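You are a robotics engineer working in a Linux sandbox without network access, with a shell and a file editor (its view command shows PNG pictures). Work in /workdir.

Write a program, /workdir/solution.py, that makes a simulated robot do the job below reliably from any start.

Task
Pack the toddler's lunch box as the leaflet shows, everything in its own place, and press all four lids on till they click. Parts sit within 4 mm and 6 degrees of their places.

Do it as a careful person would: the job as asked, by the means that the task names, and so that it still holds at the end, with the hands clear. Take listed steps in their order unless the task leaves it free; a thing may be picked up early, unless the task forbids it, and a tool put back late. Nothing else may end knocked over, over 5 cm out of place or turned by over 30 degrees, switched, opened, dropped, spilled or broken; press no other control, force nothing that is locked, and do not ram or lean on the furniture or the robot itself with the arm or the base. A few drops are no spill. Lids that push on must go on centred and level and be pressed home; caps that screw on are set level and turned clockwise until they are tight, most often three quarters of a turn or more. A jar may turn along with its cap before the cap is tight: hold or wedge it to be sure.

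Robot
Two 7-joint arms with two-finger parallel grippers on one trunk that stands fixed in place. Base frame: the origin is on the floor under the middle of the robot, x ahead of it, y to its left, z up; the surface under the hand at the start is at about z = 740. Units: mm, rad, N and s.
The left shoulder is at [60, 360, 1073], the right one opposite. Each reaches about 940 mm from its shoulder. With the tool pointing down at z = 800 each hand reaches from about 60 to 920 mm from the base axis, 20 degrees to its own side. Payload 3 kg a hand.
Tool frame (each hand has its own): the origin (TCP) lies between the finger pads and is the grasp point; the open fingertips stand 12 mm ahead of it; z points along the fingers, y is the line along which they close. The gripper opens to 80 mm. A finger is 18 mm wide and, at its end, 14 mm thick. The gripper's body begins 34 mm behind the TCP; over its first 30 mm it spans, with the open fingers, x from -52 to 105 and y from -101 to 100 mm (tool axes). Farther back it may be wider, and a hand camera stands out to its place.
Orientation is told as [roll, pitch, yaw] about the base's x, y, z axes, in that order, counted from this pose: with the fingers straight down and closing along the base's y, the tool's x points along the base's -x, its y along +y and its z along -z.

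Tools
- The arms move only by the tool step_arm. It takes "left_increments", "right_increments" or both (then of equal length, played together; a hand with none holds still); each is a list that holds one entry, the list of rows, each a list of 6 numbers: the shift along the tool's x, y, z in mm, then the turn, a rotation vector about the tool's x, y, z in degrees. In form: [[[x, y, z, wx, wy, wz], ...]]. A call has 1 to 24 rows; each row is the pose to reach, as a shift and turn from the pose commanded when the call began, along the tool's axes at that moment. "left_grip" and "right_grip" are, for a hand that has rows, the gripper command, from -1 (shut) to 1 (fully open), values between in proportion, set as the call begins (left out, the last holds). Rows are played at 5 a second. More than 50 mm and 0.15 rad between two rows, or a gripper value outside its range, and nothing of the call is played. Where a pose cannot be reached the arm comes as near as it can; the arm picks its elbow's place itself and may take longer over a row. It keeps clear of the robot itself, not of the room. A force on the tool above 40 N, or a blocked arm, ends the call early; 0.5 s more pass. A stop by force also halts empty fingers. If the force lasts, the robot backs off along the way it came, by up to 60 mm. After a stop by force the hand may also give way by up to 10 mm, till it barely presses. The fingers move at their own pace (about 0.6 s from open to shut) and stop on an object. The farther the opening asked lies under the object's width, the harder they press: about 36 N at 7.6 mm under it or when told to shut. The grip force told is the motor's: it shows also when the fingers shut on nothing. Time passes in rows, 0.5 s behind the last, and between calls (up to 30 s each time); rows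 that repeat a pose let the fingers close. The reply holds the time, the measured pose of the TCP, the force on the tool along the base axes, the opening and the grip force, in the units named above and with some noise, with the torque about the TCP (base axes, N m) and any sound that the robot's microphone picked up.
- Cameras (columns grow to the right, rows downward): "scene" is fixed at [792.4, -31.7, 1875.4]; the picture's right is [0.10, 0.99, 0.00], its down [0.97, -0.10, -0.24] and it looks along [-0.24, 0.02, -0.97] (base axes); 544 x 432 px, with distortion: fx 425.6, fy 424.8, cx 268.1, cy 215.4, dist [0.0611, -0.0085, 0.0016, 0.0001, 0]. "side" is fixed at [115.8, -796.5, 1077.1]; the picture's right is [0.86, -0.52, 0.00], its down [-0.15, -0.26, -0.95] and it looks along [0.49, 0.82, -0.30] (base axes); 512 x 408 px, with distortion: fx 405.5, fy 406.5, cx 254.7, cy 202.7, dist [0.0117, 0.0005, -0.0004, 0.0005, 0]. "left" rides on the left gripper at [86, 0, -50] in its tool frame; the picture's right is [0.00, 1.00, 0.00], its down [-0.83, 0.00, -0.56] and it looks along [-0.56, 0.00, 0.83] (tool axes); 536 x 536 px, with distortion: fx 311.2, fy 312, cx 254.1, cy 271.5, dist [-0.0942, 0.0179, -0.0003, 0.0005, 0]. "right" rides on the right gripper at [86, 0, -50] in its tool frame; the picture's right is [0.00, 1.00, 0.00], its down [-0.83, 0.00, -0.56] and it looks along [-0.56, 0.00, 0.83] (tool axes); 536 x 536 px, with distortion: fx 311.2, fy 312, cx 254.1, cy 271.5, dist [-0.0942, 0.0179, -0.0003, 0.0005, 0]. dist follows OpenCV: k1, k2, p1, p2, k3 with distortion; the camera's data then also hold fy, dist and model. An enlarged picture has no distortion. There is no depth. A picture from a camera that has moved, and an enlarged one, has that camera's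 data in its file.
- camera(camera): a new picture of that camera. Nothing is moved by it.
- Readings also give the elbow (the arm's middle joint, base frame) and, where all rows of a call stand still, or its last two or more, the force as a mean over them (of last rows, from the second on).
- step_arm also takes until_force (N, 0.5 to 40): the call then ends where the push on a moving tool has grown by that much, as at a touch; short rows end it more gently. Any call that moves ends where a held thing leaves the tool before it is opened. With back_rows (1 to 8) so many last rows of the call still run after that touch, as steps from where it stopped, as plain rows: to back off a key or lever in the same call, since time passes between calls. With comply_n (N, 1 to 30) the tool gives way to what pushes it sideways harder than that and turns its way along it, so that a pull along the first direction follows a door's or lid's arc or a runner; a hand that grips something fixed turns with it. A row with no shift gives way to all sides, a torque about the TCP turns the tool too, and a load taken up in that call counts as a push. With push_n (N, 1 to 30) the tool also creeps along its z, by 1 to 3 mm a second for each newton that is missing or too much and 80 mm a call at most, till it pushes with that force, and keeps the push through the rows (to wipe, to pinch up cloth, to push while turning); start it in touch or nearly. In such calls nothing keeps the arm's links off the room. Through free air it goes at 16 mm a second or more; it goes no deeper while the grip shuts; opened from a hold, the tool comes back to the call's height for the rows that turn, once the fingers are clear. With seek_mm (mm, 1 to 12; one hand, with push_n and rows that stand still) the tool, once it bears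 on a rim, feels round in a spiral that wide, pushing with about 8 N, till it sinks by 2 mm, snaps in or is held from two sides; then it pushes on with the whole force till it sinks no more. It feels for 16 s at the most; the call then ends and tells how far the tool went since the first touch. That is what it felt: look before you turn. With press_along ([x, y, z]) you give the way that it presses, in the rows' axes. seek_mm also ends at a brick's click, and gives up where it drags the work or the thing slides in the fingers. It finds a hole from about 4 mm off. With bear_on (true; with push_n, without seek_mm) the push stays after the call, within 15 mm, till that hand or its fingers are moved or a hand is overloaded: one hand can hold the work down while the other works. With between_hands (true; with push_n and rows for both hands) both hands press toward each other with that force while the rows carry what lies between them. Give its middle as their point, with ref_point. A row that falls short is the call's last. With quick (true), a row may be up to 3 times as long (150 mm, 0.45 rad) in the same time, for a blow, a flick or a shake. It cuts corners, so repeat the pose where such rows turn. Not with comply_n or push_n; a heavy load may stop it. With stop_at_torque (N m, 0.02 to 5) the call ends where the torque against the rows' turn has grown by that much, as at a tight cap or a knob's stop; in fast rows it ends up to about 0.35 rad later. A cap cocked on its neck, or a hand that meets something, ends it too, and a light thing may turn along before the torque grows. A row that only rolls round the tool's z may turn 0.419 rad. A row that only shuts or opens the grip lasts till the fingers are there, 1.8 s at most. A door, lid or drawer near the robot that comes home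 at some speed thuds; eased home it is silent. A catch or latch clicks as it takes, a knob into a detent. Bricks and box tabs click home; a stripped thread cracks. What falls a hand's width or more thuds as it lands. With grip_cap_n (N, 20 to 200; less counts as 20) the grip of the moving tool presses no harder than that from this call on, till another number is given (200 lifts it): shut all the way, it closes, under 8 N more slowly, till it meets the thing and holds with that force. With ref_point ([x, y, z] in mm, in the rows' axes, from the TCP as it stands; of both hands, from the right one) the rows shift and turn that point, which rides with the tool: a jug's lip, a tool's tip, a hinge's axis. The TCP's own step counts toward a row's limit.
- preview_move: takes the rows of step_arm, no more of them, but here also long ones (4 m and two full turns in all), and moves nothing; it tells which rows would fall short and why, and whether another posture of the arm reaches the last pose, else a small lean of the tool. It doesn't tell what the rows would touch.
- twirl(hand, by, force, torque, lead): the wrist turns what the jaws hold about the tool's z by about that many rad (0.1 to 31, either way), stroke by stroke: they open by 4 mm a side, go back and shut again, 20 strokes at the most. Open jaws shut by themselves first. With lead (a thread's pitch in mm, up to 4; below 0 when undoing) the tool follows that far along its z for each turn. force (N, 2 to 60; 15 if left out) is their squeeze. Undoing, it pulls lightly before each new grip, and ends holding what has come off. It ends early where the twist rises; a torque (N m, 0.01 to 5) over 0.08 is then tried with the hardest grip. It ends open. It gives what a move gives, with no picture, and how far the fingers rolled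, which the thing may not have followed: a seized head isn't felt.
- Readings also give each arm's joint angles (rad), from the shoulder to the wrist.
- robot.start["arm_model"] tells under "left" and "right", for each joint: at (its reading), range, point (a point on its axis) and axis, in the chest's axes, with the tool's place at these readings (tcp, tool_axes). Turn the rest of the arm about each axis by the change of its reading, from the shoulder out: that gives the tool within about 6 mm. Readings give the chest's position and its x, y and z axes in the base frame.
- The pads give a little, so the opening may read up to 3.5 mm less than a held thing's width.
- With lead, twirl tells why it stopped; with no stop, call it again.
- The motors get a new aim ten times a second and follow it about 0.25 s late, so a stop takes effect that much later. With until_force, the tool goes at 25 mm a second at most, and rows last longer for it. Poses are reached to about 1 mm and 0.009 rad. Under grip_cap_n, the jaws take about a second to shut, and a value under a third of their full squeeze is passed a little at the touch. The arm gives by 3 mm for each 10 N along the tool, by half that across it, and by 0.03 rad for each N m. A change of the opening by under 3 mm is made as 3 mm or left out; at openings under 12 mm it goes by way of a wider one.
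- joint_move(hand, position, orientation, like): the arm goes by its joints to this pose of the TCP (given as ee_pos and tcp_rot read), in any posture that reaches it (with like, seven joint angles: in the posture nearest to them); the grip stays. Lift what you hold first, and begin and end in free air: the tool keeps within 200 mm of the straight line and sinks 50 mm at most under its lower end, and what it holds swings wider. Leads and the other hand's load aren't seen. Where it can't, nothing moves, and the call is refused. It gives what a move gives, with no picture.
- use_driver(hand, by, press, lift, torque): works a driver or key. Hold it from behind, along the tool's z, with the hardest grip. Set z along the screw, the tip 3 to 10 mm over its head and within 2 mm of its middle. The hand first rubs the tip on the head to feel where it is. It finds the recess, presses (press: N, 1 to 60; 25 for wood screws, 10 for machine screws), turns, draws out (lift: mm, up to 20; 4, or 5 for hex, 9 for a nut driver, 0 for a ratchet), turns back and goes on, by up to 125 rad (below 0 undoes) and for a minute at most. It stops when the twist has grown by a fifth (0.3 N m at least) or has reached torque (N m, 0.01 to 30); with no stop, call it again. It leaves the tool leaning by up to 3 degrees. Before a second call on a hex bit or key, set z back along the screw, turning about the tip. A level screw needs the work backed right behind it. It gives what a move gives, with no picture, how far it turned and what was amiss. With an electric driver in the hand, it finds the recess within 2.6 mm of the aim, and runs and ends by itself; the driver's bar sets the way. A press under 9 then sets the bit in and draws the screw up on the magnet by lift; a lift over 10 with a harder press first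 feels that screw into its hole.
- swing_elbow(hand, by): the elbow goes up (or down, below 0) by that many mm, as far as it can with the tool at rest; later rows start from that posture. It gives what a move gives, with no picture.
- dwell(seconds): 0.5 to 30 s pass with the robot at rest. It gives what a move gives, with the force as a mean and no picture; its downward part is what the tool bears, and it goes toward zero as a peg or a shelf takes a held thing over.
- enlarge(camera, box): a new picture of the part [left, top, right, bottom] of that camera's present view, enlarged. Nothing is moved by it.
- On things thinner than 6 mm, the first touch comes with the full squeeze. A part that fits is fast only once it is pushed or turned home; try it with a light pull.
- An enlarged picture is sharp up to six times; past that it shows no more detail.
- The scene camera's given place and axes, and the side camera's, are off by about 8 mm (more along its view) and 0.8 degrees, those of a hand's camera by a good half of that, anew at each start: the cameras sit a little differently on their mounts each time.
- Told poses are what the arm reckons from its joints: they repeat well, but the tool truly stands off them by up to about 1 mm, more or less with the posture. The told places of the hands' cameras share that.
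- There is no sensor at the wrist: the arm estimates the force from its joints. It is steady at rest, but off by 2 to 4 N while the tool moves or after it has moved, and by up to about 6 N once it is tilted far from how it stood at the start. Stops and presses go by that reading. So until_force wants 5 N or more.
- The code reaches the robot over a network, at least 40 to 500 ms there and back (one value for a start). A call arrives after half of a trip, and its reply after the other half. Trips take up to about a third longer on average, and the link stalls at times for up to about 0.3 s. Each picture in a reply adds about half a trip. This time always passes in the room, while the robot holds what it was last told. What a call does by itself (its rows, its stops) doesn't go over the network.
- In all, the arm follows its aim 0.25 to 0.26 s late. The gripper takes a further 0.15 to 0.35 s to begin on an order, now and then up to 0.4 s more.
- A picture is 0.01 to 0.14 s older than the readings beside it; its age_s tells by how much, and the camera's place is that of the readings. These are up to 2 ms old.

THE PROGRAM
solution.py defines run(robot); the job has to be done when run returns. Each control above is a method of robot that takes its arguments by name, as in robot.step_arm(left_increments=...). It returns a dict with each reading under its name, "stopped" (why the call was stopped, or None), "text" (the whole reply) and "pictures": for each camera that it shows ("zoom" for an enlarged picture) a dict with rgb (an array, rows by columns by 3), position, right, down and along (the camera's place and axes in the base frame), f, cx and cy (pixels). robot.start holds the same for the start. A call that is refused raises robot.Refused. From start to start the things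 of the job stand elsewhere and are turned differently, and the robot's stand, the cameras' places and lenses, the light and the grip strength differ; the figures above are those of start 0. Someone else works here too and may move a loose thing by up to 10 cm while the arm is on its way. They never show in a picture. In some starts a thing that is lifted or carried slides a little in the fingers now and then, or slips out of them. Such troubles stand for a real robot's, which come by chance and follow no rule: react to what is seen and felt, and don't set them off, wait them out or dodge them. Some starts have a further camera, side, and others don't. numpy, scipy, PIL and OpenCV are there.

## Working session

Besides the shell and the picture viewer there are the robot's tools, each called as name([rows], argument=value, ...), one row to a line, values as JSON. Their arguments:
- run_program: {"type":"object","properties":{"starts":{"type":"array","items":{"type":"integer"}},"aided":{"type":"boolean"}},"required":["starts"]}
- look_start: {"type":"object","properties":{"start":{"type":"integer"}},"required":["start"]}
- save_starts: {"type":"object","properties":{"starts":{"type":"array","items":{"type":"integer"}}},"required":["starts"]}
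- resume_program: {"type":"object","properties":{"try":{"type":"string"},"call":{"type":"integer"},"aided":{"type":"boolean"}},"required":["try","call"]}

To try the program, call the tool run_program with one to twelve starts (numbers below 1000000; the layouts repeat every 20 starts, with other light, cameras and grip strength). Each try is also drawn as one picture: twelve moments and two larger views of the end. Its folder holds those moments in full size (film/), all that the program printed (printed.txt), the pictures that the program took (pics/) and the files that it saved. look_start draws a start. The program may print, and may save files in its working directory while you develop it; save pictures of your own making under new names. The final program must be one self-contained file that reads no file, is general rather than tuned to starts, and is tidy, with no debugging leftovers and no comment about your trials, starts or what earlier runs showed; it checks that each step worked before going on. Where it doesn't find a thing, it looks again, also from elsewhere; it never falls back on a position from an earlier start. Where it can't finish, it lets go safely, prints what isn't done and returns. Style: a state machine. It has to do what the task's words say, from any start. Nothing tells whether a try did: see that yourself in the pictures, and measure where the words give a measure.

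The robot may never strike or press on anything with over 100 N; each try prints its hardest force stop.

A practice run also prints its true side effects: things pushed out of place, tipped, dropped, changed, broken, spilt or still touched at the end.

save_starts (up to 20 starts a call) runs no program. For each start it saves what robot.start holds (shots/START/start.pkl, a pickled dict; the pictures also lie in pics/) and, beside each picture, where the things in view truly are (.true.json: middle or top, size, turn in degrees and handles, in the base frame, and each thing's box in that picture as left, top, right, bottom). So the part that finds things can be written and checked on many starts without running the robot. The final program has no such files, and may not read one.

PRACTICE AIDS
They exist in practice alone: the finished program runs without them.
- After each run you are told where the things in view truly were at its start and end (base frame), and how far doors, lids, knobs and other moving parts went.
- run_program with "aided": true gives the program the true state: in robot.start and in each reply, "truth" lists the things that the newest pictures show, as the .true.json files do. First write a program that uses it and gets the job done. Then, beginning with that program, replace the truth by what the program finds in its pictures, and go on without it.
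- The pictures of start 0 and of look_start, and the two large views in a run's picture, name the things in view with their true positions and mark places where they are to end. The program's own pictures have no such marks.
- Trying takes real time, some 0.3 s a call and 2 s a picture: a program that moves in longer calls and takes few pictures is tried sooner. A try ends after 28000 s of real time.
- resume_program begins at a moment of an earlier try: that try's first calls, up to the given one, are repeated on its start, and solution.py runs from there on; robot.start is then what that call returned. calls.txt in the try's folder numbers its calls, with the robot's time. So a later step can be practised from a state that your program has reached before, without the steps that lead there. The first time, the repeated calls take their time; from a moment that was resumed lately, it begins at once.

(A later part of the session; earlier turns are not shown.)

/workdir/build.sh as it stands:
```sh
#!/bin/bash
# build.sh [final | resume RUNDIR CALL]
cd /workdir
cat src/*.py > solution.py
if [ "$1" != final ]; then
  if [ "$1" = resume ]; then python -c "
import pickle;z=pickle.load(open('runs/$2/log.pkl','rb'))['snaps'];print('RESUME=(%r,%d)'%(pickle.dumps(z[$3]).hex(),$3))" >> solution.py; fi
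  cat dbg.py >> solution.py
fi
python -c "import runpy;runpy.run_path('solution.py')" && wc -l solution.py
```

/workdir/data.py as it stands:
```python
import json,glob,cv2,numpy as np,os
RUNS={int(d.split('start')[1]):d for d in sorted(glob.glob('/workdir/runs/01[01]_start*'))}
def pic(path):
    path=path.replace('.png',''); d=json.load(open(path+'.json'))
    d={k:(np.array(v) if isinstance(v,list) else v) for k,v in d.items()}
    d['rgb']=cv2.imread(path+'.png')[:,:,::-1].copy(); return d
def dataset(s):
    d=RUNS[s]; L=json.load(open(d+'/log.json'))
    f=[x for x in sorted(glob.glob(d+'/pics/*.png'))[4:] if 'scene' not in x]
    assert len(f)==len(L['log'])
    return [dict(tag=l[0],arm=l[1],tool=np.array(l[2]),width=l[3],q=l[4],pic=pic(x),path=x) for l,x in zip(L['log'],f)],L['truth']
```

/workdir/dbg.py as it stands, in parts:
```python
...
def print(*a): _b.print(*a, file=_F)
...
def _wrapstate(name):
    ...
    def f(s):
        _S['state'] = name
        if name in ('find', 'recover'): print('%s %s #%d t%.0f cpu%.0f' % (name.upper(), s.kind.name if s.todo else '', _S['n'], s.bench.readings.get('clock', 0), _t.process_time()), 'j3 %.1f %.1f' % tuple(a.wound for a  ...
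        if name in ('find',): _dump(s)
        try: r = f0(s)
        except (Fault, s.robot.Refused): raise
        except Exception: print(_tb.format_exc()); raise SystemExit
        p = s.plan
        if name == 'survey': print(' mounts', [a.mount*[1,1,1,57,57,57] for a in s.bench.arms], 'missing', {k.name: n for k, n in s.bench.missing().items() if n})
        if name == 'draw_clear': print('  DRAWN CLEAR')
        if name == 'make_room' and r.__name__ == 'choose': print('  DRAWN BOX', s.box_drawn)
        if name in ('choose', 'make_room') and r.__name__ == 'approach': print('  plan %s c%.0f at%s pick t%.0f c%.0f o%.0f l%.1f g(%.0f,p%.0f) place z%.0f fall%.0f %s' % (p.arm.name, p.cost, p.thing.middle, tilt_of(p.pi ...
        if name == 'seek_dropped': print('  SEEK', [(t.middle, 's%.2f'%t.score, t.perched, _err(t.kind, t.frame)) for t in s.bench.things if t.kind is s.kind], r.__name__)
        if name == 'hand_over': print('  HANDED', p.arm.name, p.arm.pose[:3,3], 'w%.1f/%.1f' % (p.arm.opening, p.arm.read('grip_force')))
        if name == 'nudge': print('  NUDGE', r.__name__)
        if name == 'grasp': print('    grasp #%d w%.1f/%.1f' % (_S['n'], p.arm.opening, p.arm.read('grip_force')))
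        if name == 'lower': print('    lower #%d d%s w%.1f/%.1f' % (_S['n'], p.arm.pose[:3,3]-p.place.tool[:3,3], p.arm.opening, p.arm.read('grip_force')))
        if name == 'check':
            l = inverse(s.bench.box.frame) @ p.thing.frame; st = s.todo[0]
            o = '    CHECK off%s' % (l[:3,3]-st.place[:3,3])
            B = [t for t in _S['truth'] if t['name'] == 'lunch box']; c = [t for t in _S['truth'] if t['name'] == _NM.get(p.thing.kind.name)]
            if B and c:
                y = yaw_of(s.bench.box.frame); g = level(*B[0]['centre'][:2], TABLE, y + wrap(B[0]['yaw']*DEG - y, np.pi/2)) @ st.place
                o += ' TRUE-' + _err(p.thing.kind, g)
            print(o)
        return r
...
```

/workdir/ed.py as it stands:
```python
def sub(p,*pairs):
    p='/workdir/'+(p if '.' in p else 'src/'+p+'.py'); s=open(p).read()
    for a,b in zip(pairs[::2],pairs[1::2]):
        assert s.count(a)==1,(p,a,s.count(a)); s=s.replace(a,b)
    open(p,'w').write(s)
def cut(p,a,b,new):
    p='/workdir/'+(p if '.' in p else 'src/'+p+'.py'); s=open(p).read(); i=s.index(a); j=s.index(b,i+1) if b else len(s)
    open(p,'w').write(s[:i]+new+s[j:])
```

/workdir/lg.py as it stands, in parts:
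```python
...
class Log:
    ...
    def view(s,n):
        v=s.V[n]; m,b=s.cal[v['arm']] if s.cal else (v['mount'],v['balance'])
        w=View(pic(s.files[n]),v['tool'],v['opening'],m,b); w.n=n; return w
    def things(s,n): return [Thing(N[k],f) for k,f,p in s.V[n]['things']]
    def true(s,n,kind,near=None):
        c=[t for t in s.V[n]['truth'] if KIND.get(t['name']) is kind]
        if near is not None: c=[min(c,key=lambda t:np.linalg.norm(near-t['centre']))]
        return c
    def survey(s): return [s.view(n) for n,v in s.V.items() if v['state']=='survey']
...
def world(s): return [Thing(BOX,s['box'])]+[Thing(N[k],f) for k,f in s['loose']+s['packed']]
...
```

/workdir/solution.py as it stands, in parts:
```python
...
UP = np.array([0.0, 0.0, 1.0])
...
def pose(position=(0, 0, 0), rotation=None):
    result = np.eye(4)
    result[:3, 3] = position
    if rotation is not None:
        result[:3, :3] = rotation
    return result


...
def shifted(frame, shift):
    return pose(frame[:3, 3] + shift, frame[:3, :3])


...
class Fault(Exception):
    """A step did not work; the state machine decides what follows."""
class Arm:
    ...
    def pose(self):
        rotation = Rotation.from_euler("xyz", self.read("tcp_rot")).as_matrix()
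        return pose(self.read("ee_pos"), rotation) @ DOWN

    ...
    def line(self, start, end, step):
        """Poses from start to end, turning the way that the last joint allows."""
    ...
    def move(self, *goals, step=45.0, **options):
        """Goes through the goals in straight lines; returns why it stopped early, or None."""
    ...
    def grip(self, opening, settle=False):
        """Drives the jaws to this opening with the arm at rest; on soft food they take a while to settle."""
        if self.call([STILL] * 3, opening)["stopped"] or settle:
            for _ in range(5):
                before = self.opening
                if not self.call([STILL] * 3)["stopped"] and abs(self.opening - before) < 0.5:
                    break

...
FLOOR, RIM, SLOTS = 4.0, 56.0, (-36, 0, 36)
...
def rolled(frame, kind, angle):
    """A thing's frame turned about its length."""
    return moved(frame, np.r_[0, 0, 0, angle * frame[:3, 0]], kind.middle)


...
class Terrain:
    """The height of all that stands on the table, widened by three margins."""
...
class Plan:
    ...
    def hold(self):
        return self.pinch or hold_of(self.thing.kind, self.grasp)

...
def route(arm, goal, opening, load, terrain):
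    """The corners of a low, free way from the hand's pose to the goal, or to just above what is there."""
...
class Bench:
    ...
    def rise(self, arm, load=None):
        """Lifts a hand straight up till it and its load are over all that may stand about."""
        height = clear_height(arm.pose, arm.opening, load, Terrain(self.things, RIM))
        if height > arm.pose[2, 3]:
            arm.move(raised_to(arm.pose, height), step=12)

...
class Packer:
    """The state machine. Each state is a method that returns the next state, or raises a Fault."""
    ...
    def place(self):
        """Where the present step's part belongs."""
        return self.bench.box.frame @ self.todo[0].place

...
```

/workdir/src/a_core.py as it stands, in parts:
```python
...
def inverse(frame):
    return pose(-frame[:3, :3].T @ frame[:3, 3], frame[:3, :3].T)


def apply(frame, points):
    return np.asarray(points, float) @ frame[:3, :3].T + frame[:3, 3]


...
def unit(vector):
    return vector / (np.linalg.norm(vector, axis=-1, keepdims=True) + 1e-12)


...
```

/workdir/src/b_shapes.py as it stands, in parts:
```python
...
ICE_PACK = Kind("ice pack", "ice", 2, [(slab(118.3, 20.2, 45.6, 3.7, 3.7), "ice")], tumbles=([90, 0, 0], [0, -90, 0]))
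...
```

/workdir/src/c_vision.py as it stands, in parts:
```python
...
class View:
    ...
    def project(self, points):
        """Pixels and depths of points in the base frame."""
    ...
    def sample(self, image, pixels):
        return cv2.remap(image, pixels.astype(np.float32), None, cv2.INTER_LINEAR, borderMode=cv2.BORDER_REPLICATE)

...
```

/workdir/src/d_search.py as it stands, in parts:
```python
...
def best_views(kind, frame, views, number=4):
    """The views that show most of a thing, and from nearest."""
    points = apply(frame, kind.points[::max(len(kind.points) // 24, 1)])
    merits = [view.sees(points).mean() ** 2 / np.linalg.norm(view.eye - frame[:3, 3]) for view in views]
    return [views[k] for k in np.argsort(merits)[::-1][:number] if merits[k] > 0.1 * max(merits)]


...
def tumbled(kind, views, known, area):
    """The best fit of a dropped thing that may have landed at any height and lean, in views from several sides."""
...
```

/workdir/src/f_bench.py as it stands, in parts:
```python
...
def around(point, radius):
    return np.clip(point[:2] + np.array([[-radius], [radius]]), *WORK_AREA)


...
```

resume_program(try="068_start331", call=402, aided=true)

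```text
start 331: the program ran to its end; ended at 1193 s after 112 calls; force stops 0; side effects: none; picture: runs/069_start331/film.png
truly, at the start (base frame, mm): lunch box middle [649.0, -92.0, 768.0], turned -90.0 degrees; long divider middle [827.0, 202.0, 764.0], turned -91.0 degrees; short divider middle [755.0, 203.0, 764.0], turned -91.0 degrees; short divider middle [791.0, 202.0, 764.0], turned -91.0 degrees; purple snack pot middle [546.0, -547.0, 759.0], turned 98.0 degrees; green snack pot middle [703.0, -273.0, 759.0], turned -24.0 degrees; orange snack pot middle [583.0, -262.0, 759.0], turned 112.0 degrees; sandwich square middle [484.0, 309.0, 757.0], turned -53.0 degrees; rice cake middle [492.0, 189.0, 756.0], turned -142.0 degrees; sandwich square middle [617.0, 384.0, 751.0], turned -129.0 degrees; rice cake middle [507.0, 108.0, 758.0], turned -90.0 degrees; mini muffin middle [648.0, 209.0, 770.0], turned -148.0 degrees; ice pack middle [821.0, -122.0, 763.0], turned -111.0 degrees; chunky spoon middle [481.0, -62.0, 748.0], turned 65.0 degrees; chunky fork middle [499.0, -217.0, 748.0], turned -95.0 degrees; snack pot lid middle [673.0, -444.0, 745.0], turned 169.0 degrees
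truly, at the end (base frame, mm): lunch box middle [655.0, -89.0, 768.0], turned -90.0 degrees; long divider middle [637.0, -74.0, 762.0], turned -90.0 degrees; short divider middle [637.0, -108.0, 762.0], turned 0.0 degrees; short divider middle [637.0, -39.0, 762.0], turned 0.0 degrees; purple snack pot middle [672.0, -4.0, 763.0], turned 143.0 degrees; green snack pot middle [671.0, -73.0, 763.0], turned -10.0 degrees; orange snack pot middle [669.0, -139.0, 763.0], turned 113.0 degrees; sandwich square middle [603.0, -4.0, 777.0], turned -90.0 degrees; rice cake middle [602.0, -142.0, 768.0], turned -156.0 degrees; sandwich square middle [603.0, -5.0, 755.0], turned 180.0 degrees; rice cake middle [604.0, -143.0, 752.0], turned -165.0 degrees; mini muffin middle [603.0, -73.0, 764.0], turned -104.0 degrees; ice pack middle [636.0, -192.0, 767.0], turned 0.0 degrees; chunky spoon middle [722.0, -29.0, 752.0], turned -90.0 degrees; chunky fork middle [721.0, -146.0, 752.0], turned -90.0 degrees; snack pot lid middle [672.0, -4.0, 782.0], turned -146.0 degrees
```

```bash
cd /workdir; cut -c1-200 runs/069_start331/dbg.txt | grep -v load_in; ./build.sh resume 068_start336 384; echo "SEEN=(709,104,783)" >> solution.py; cat hk_seek.txt >> solution.py
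```

```text
FIND ice pack #402 t896 cpu1 j3 0.2 0.3
    follow_box lunch box v407 s0.96 n229 d[ 0.1 -0.5 -0. ] a0.0 err[-0.4 -0.6 -0.7] y0.6 t0/0
    relocate ice pack v412 s0.98 n90 d[0.1 0.5 0.2] a0.0 err[-0.3 -0.2 -0. ] y-1.5 t63/62
    relocate ice pack v412 s0.98 n90 d[0.1 0.5 0.5] a0.4 err[-0.3 -0.2  0.3] y-1.7 t63/62
    close_in ice pack v414 s0.98 n74 d[ 0.1 -0.1  0.3] a0.0 err[-0.2 -0.3  0.3] y-1.5 t63/62
    grasp #417 w48.3/34.9
     #424 r [ 681.5 -276.   759.8] F[-1.8 -0.4  0.1] w48.3/35.2 row 4 (right hand): the force on the tool changed by as much as  
    lower #424 d[1.  0.1 0.9] w48.3/35.2
ice pack: it has been laid aside
  SEEK [(array([ 682.3, -320.2,  750.2]), 's0.88', True, 'err[ 0.3 -0.2  0.2] y0.6 t89/90')] find
FIND ice pack #432 t980 cpu16 j3 0.3 0.2
  plan right c60 at[ 682.3 -320.2  750.2] pick t48 c18 o65 l0.0 g(50,p90) place z859 fall0 VIA [557.2 140.  809.3]
    relocate ice pack v435 s0.97 n83 d[ 0.4 -0.1  0. ] a0.2 err[ 0.8 -0.3  0.2] y0.7 t89/90
    close_in ice pack v437 s0.98 n83 d[0.2 0.1 0.1] a0.1 err[ 0.9 -0.2  0.3] y0.6 t89/90
    grasp #440 w45.8/34.9
    lower #448 d[ 0.9 -0.  -0.4] w45.8/35.1
FIND ice pack #450 t1036 cpu24 j3 0.3 0.5
  plan left c29 at[580.9 140.  808.8] pick t50 c16 o39 l0.0 g(-23,p40) place z796 fall0 VIA [580.  140.  750.1]
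    relocate ice pack v453 s1.00 n33 d[ 2.6 -0.7 -0. ] a0.1 err[ 1.6 -0.7 -0.2] y85.2 t90/90
    close_in ice pack v455 s1.00 n33 d[ 0.2  0.2 -0. ] a0.1 err[ 1.7 -0.5 -0.2] y85.3 t90/90
    grasp #458 w19.7/28.0
     #466 l [579.8 163.2 798.2] F[0.1 1.4 0.1] w19.7/27.9 row 5 (left hand): the force on the tool changed by as much as w 
    lower #466 d[0.7 0.6 1.3] w19.7/27.9
FIND ice pack #468 t1082 cpu26 j3 0.4 0.1
  plan right c21 at[580.5 140.4 774.4] pick t0 c1 o39 l0.0 g(0,p0) place z809 fall19 
    relocate ice pack v471 s0.94 n89 d[-2.1 -0.3 -1.6] a0.1 err[-0.5  0.1 -0.2] y0.4 t0/180
    close_in ice pack v473 s0.80 n89 d[-0.1  0.   0.1] a0.1 err[-0.7  0.1 -0.1] y0.5 t0/180
    grasp #476 w19.5/27.4
    follow_box lunch box v479 s0.99 n95 d[-0.8  2.9 -0.5] a0.5 err[-0.2  0.3 -1.1] y0.0 t0/0
    lower #483 d[ 0.3 -0.1  0.5] w19.5/27.8
    follow_box lunch box v487 s0.99 n156 d[-0.2 -0.3 -0.2] a0.0 err[-0.4 -0.  -0.9] y0.0 t0/0
    measure ice pack v487 s0.65 n69 d[0.1 0.3 0. ] a0.6 err[-0.2  0.3 -0.2] y-0.6 t0/180
    measure ice pack v489 s0.84 n111 d[-0.1 -0.8 -0.3] a0.5 err[-0.3 -0.6 -0.5] y-0.1 t0/180
    CHECK off[ 0.  -0.5  0. ] TRUE-err[ 0.   0.  -0.2] y0.0 t0/180
    follow_box lunch box v493 s1.00 n144 d[-0.1  0.2  0. ] a0.0 err[-0.5  0.2 -0.6] y-0.0 t0/0
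FIND box lid #493 t1141 cpu27 j3 0.3 0.2
  plan right c11 at[ 865.  -473.2  746.5] pick t3 c9 o33 l0.0 g(-15,p0) place z823 fall0 
    relocate box lid v495 s1.00 n212 d[-0.3  1.2 -0. ] a0.0 
    close_in box lid v497 s1.00 n93 d[-0.   0.2  0.3] a0.0 
    grasp #500 w13.9/34.6
     #507 r [ 653.2 -104.4  824.5] F[-0.1  0.   1.8] w13.7/34.7 row 6 (right hand): the force on the tool changed by as much as  
    lower #507 d[ 0.6 -0.1  1.3] w13.7/34.7
     #508 r [ 654.4 -103.7  823.4] F[-9.  -4.4 29.3] w13.7/35.2  ['heard: snap']
    measure box lid v513 s1.00 n145 d[ 2.3  0.7 -0.1] a0.2 
    CHECK off[2.4 0.7 0. ]
FIND  #513 t1187 cpu28 j3 0.3 0.5
The lunch box is packed and shut.
END #514 t1192 cpu28
2356 solution.py
```

resume_program(try="068_start336", call=384, aided=true)

```text
start 336: the program ran to its end; ended at 913 s after 116 calls; force stops 0; side effects: none; picture: runs/070_start336/film.png
truly, at the start (base frame, mm): lunch box middle [645.0, 6.0, 768.0], turned -88.0 degrees; long divider middle [786.0, 261.0, 764.0], turned -96.0 degrees; short divider middle [715.0, 269.0, 764.0], turned -96.0 degrees; short divider middle [750.0, 265.0, 764.0], turned -96.0 degrees; purple snack pot middle [596.0, -305.0, 759.0], turned -102.0 degrees; green snack pot middle [580.0, -506.0, 759.0], turned 153.0 degrees; orange snack pot middle [589.0, -166.0, 759.0], turned 63.0 degrees; sandwich square middle [637.0, 284.0, 761.0], turned 116.0 degrees; rice cake middle [540.0, 310.0, 758.0], turned -12.0 degrees; sandwich square middle [581.0, 397.0, 761.0], turned -88.0 degrees; rice cake middle [437.0, 282.0, 748.0], turned -52.0 degrees; mini muffin middle [529.0, 202.0, 770.0], turned 17.0 degrees; ice pack middle [785.0, -6.0, 763.0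], turned -92.0 degrees; chunky spoon middle [487.0, 116.0, 748.0], turned -167.0 degrees; chunky fork middle [488.0, 21.0, 748.0], turned 122.0 degrees; snack pot lid middle [483.0, -106.0, 745.0], turned -97.0 degrees
truly, at the end (base frame, mm): lunch box middle [647.0, 8.0, 768.0], turned -88.0 degrees; long divider middle [629.0, 22.0, 762.0], turned -88.0 degrees; short divider middle [628.0, 57.0, 762.0], turned 2.0 degrees; short divider middle [630.0, -13.0, 762.0], turned 2.0 degrees; purple snack pot middle [661.0, 94.0, 763.0], turned -70.0 degrees; green snack pot middle [663.0, 22.0, 763.0], turned -159.0 degrees; orange snack pot middle [665.0, -46.0, 763.0], turned 80.0 degrees; sandwich square middle [593.0, 89.0, 755.0], turned 92.0 degrees; rice cake middle [598.0, -48.0, 752.0], turned 5.0 degrees; sandwich square middle [592.0, 90.0, 777.0], turned -178.0 degrees; rice cake middle [598.0, -48.0, 768.0], turned -155.0 degrees; mini muffin middle [596.0, 20.0, 764.0], turned 49.0 degrees; ice pack middle [633.0, -95.0, 767.0], turned -178.0 degrees; chunky spoon middle [712.0, 68.0, 752.0], turned -88.0 degrees; chunky fork middle [716.0, -49.0, 752.0], turned -88.0 degrees; snack pot lid middle [661.0, 94.0, 782.0], turned -67.0 degrees
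```

```bash
cd /workdir; cat > q2.py <<'E'
from lg import *
rows=[]
for d,ns in (('068_start331',(398,400,402)),('068_start337',(417,419,421)),('068_start330',(472,474,476))):
    L=Log(d); W=L.things(ns[-1]); V=[L.view(n) for n in ns]; tr=L.true(ns[1],ICE_PACK)[0]
    t=tumbled(ICE_PACK,V,W,around(np.array(tr['centre']),170))
    r=[]
    for v in V:
        eye=apply(inverse(t.frame),v.eye); s=np.sign(eye[1])
        x,z=np.meshgrid(np.arange(-60,60,1/3),np.arange(46,0,-1/3))
        P=np.c_[-s*x.ravel(),np.full(x.size,s*10.1),z.ravel()]
        r.append(v.sample(v.raw,v.project(apply(t.frame,P))[0].reshape(*x.shape,2)))
    rows.append(np.hstack(r))
# an upright one as at the start
L=Log('068_start330'); s=L.snaps[32]; t=[t for t in world(s) if t.kind is ICE_PACK][0]; r=[]
for v in sorted(best_views(ICE_PACK,t.frame,L.survey(),8),key=lambda v:-abs(unit(apply(inverse(t.frame),v.eye))[1]))[:3]:
    eye=apply(inverse(t.frame),v.eye); s=np.sign(eye[1])
    P=np.c_[-s*x.ravel(),np.full(x.size,s*10.1),z.ravel()]
    r.append(v.sample(v.raw,v.project(apply(t.frame,P))[0].reshape(*x.shape,2)))
rows.append(np.hstack(r))
cv2.imwrite('a.png',np.vstack(rows)[...,::-1])
E
python q2.py
```

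```text
(no output)
```

View /workdir/a.png

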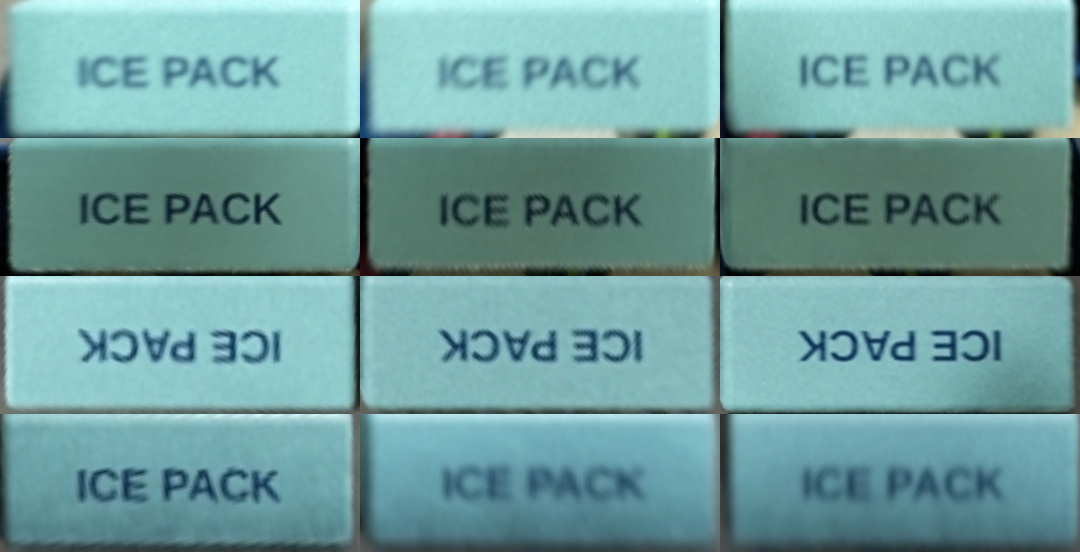

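```bash
cd /workdir; python - <<'E'
from ed import sub
sub('c_vision','''def calibrate(views, box_frame):''','''def labelled(pack, views):
    """A fallen ice pack's frame the right way up, as the space between the two words on its faces tells."""
    def light(frame):
        total = 0.0
        for view in views:
            towards = unit(apply(inverse(frame), view.eye))[1]
            space = apply(frame, [(8 * np.sign(towards), 10 * np.sign(towards), z) for z in range(19, 28)])
            total += towards ** 2 * view.sample(view.image, view.project(space)[0][None]).sum()
        return total

    return max((pack.frame, rolled(pack.frame, ICE_PACK, np.pi)), key=light)


def calibrate(views, box_frame):''')
sub('d_search','''found.frame[2, 2] < 0:      # it is the same upside down''','''found.frame[2, 2] < 0:      # its outline is the same upside down''')
sub('f_bench','''        if plain and plain[0].score > found.score - 0.06:
''','''        if kind is ICE_PACK and found.overturned:
            found.frame = labelled(found, views)
        if plain and plain[0].score > found.score - 0.06:
''')
E
cat > q2.py <<'E'
from lg import *
for d,ns in (('068_start331',(398,400,402)),('068_start337',(417,419,421)),('068_start330',(472,474,476)),('069_start331',(428,430,432))):
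    L=Log(d); W=L.things(ns[-1]); V=[L.view(n) for n in ns]; tr=L.true(ns[1],ICE_PACK)[0]
    t=tumbled(ICE_PACK,V,W,around(np.array(tr['centre']),170))
    print(d, np.allclose(labelled(t,V),t.frame), [np.allclose(labelled(t,[v]),t.frame) for v in V])
E
python q2.py
cat > hk_box.txt <<'E'
PRE='''
import random
rnd=random.Random(int(P.robot.start['left_ee_pos'][0]*10))
_carry=Packer.carry; done=[]
DROP={2:(0.7,1.05),3:(0.8,1.05),4:(0.8,1.05)}
def carry(s):
    n=len(s.todo)
    if n in DROP and n not in done and s.plan.spot is None:
        done.append(n); a=s.arm; frac=min(rnd.uniform(*DROP[n]),1)
        b.rise(a,s.load)
        corners=route(a, shifted(s.plan.place.tool,UP*12), a.opening, s.load, Terrain(b.things,RIM))
        fr=[f for p,q in zip([a.pose]+corners[:-2],corners[:-1]) for f in a.line(p,q,12)]; k=max(int(frac*len(fr))-6,0)
        a.move(*fr[:k+1:3]); w=a.opening; a.move(fr[min(k+8,len(fr)-1)],opening=w+12,step=30); a.grip(s.plan.hold.squeeze)
        raise Fault('emulated drop %.2f at %s'%(frac,a.pose[:3,3]))
    return _carry(s)
Packer.carry=carry
'''
E
sed -i "s/if name in ('choose', 'make_room') and/if name in ('choose', 'make_room', 'improvise') and/; s/'' if p.spot is None else 'VIA %s' % p.spot\[:3,3\]))/'' if p.spot is None else 'VIA %s' % p.spot[:3,3]), 'PINCH' * bool(p.pinch))/" dbg.py
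./build.sh; cat hk_box.txt >> solution.py
```

```text
068_start331 True [True, True, True]
068_start337 True [True, True, True]
068_start330 False [False, False, False]
069_start331 False [False, False, False]
2370 solution.py
```

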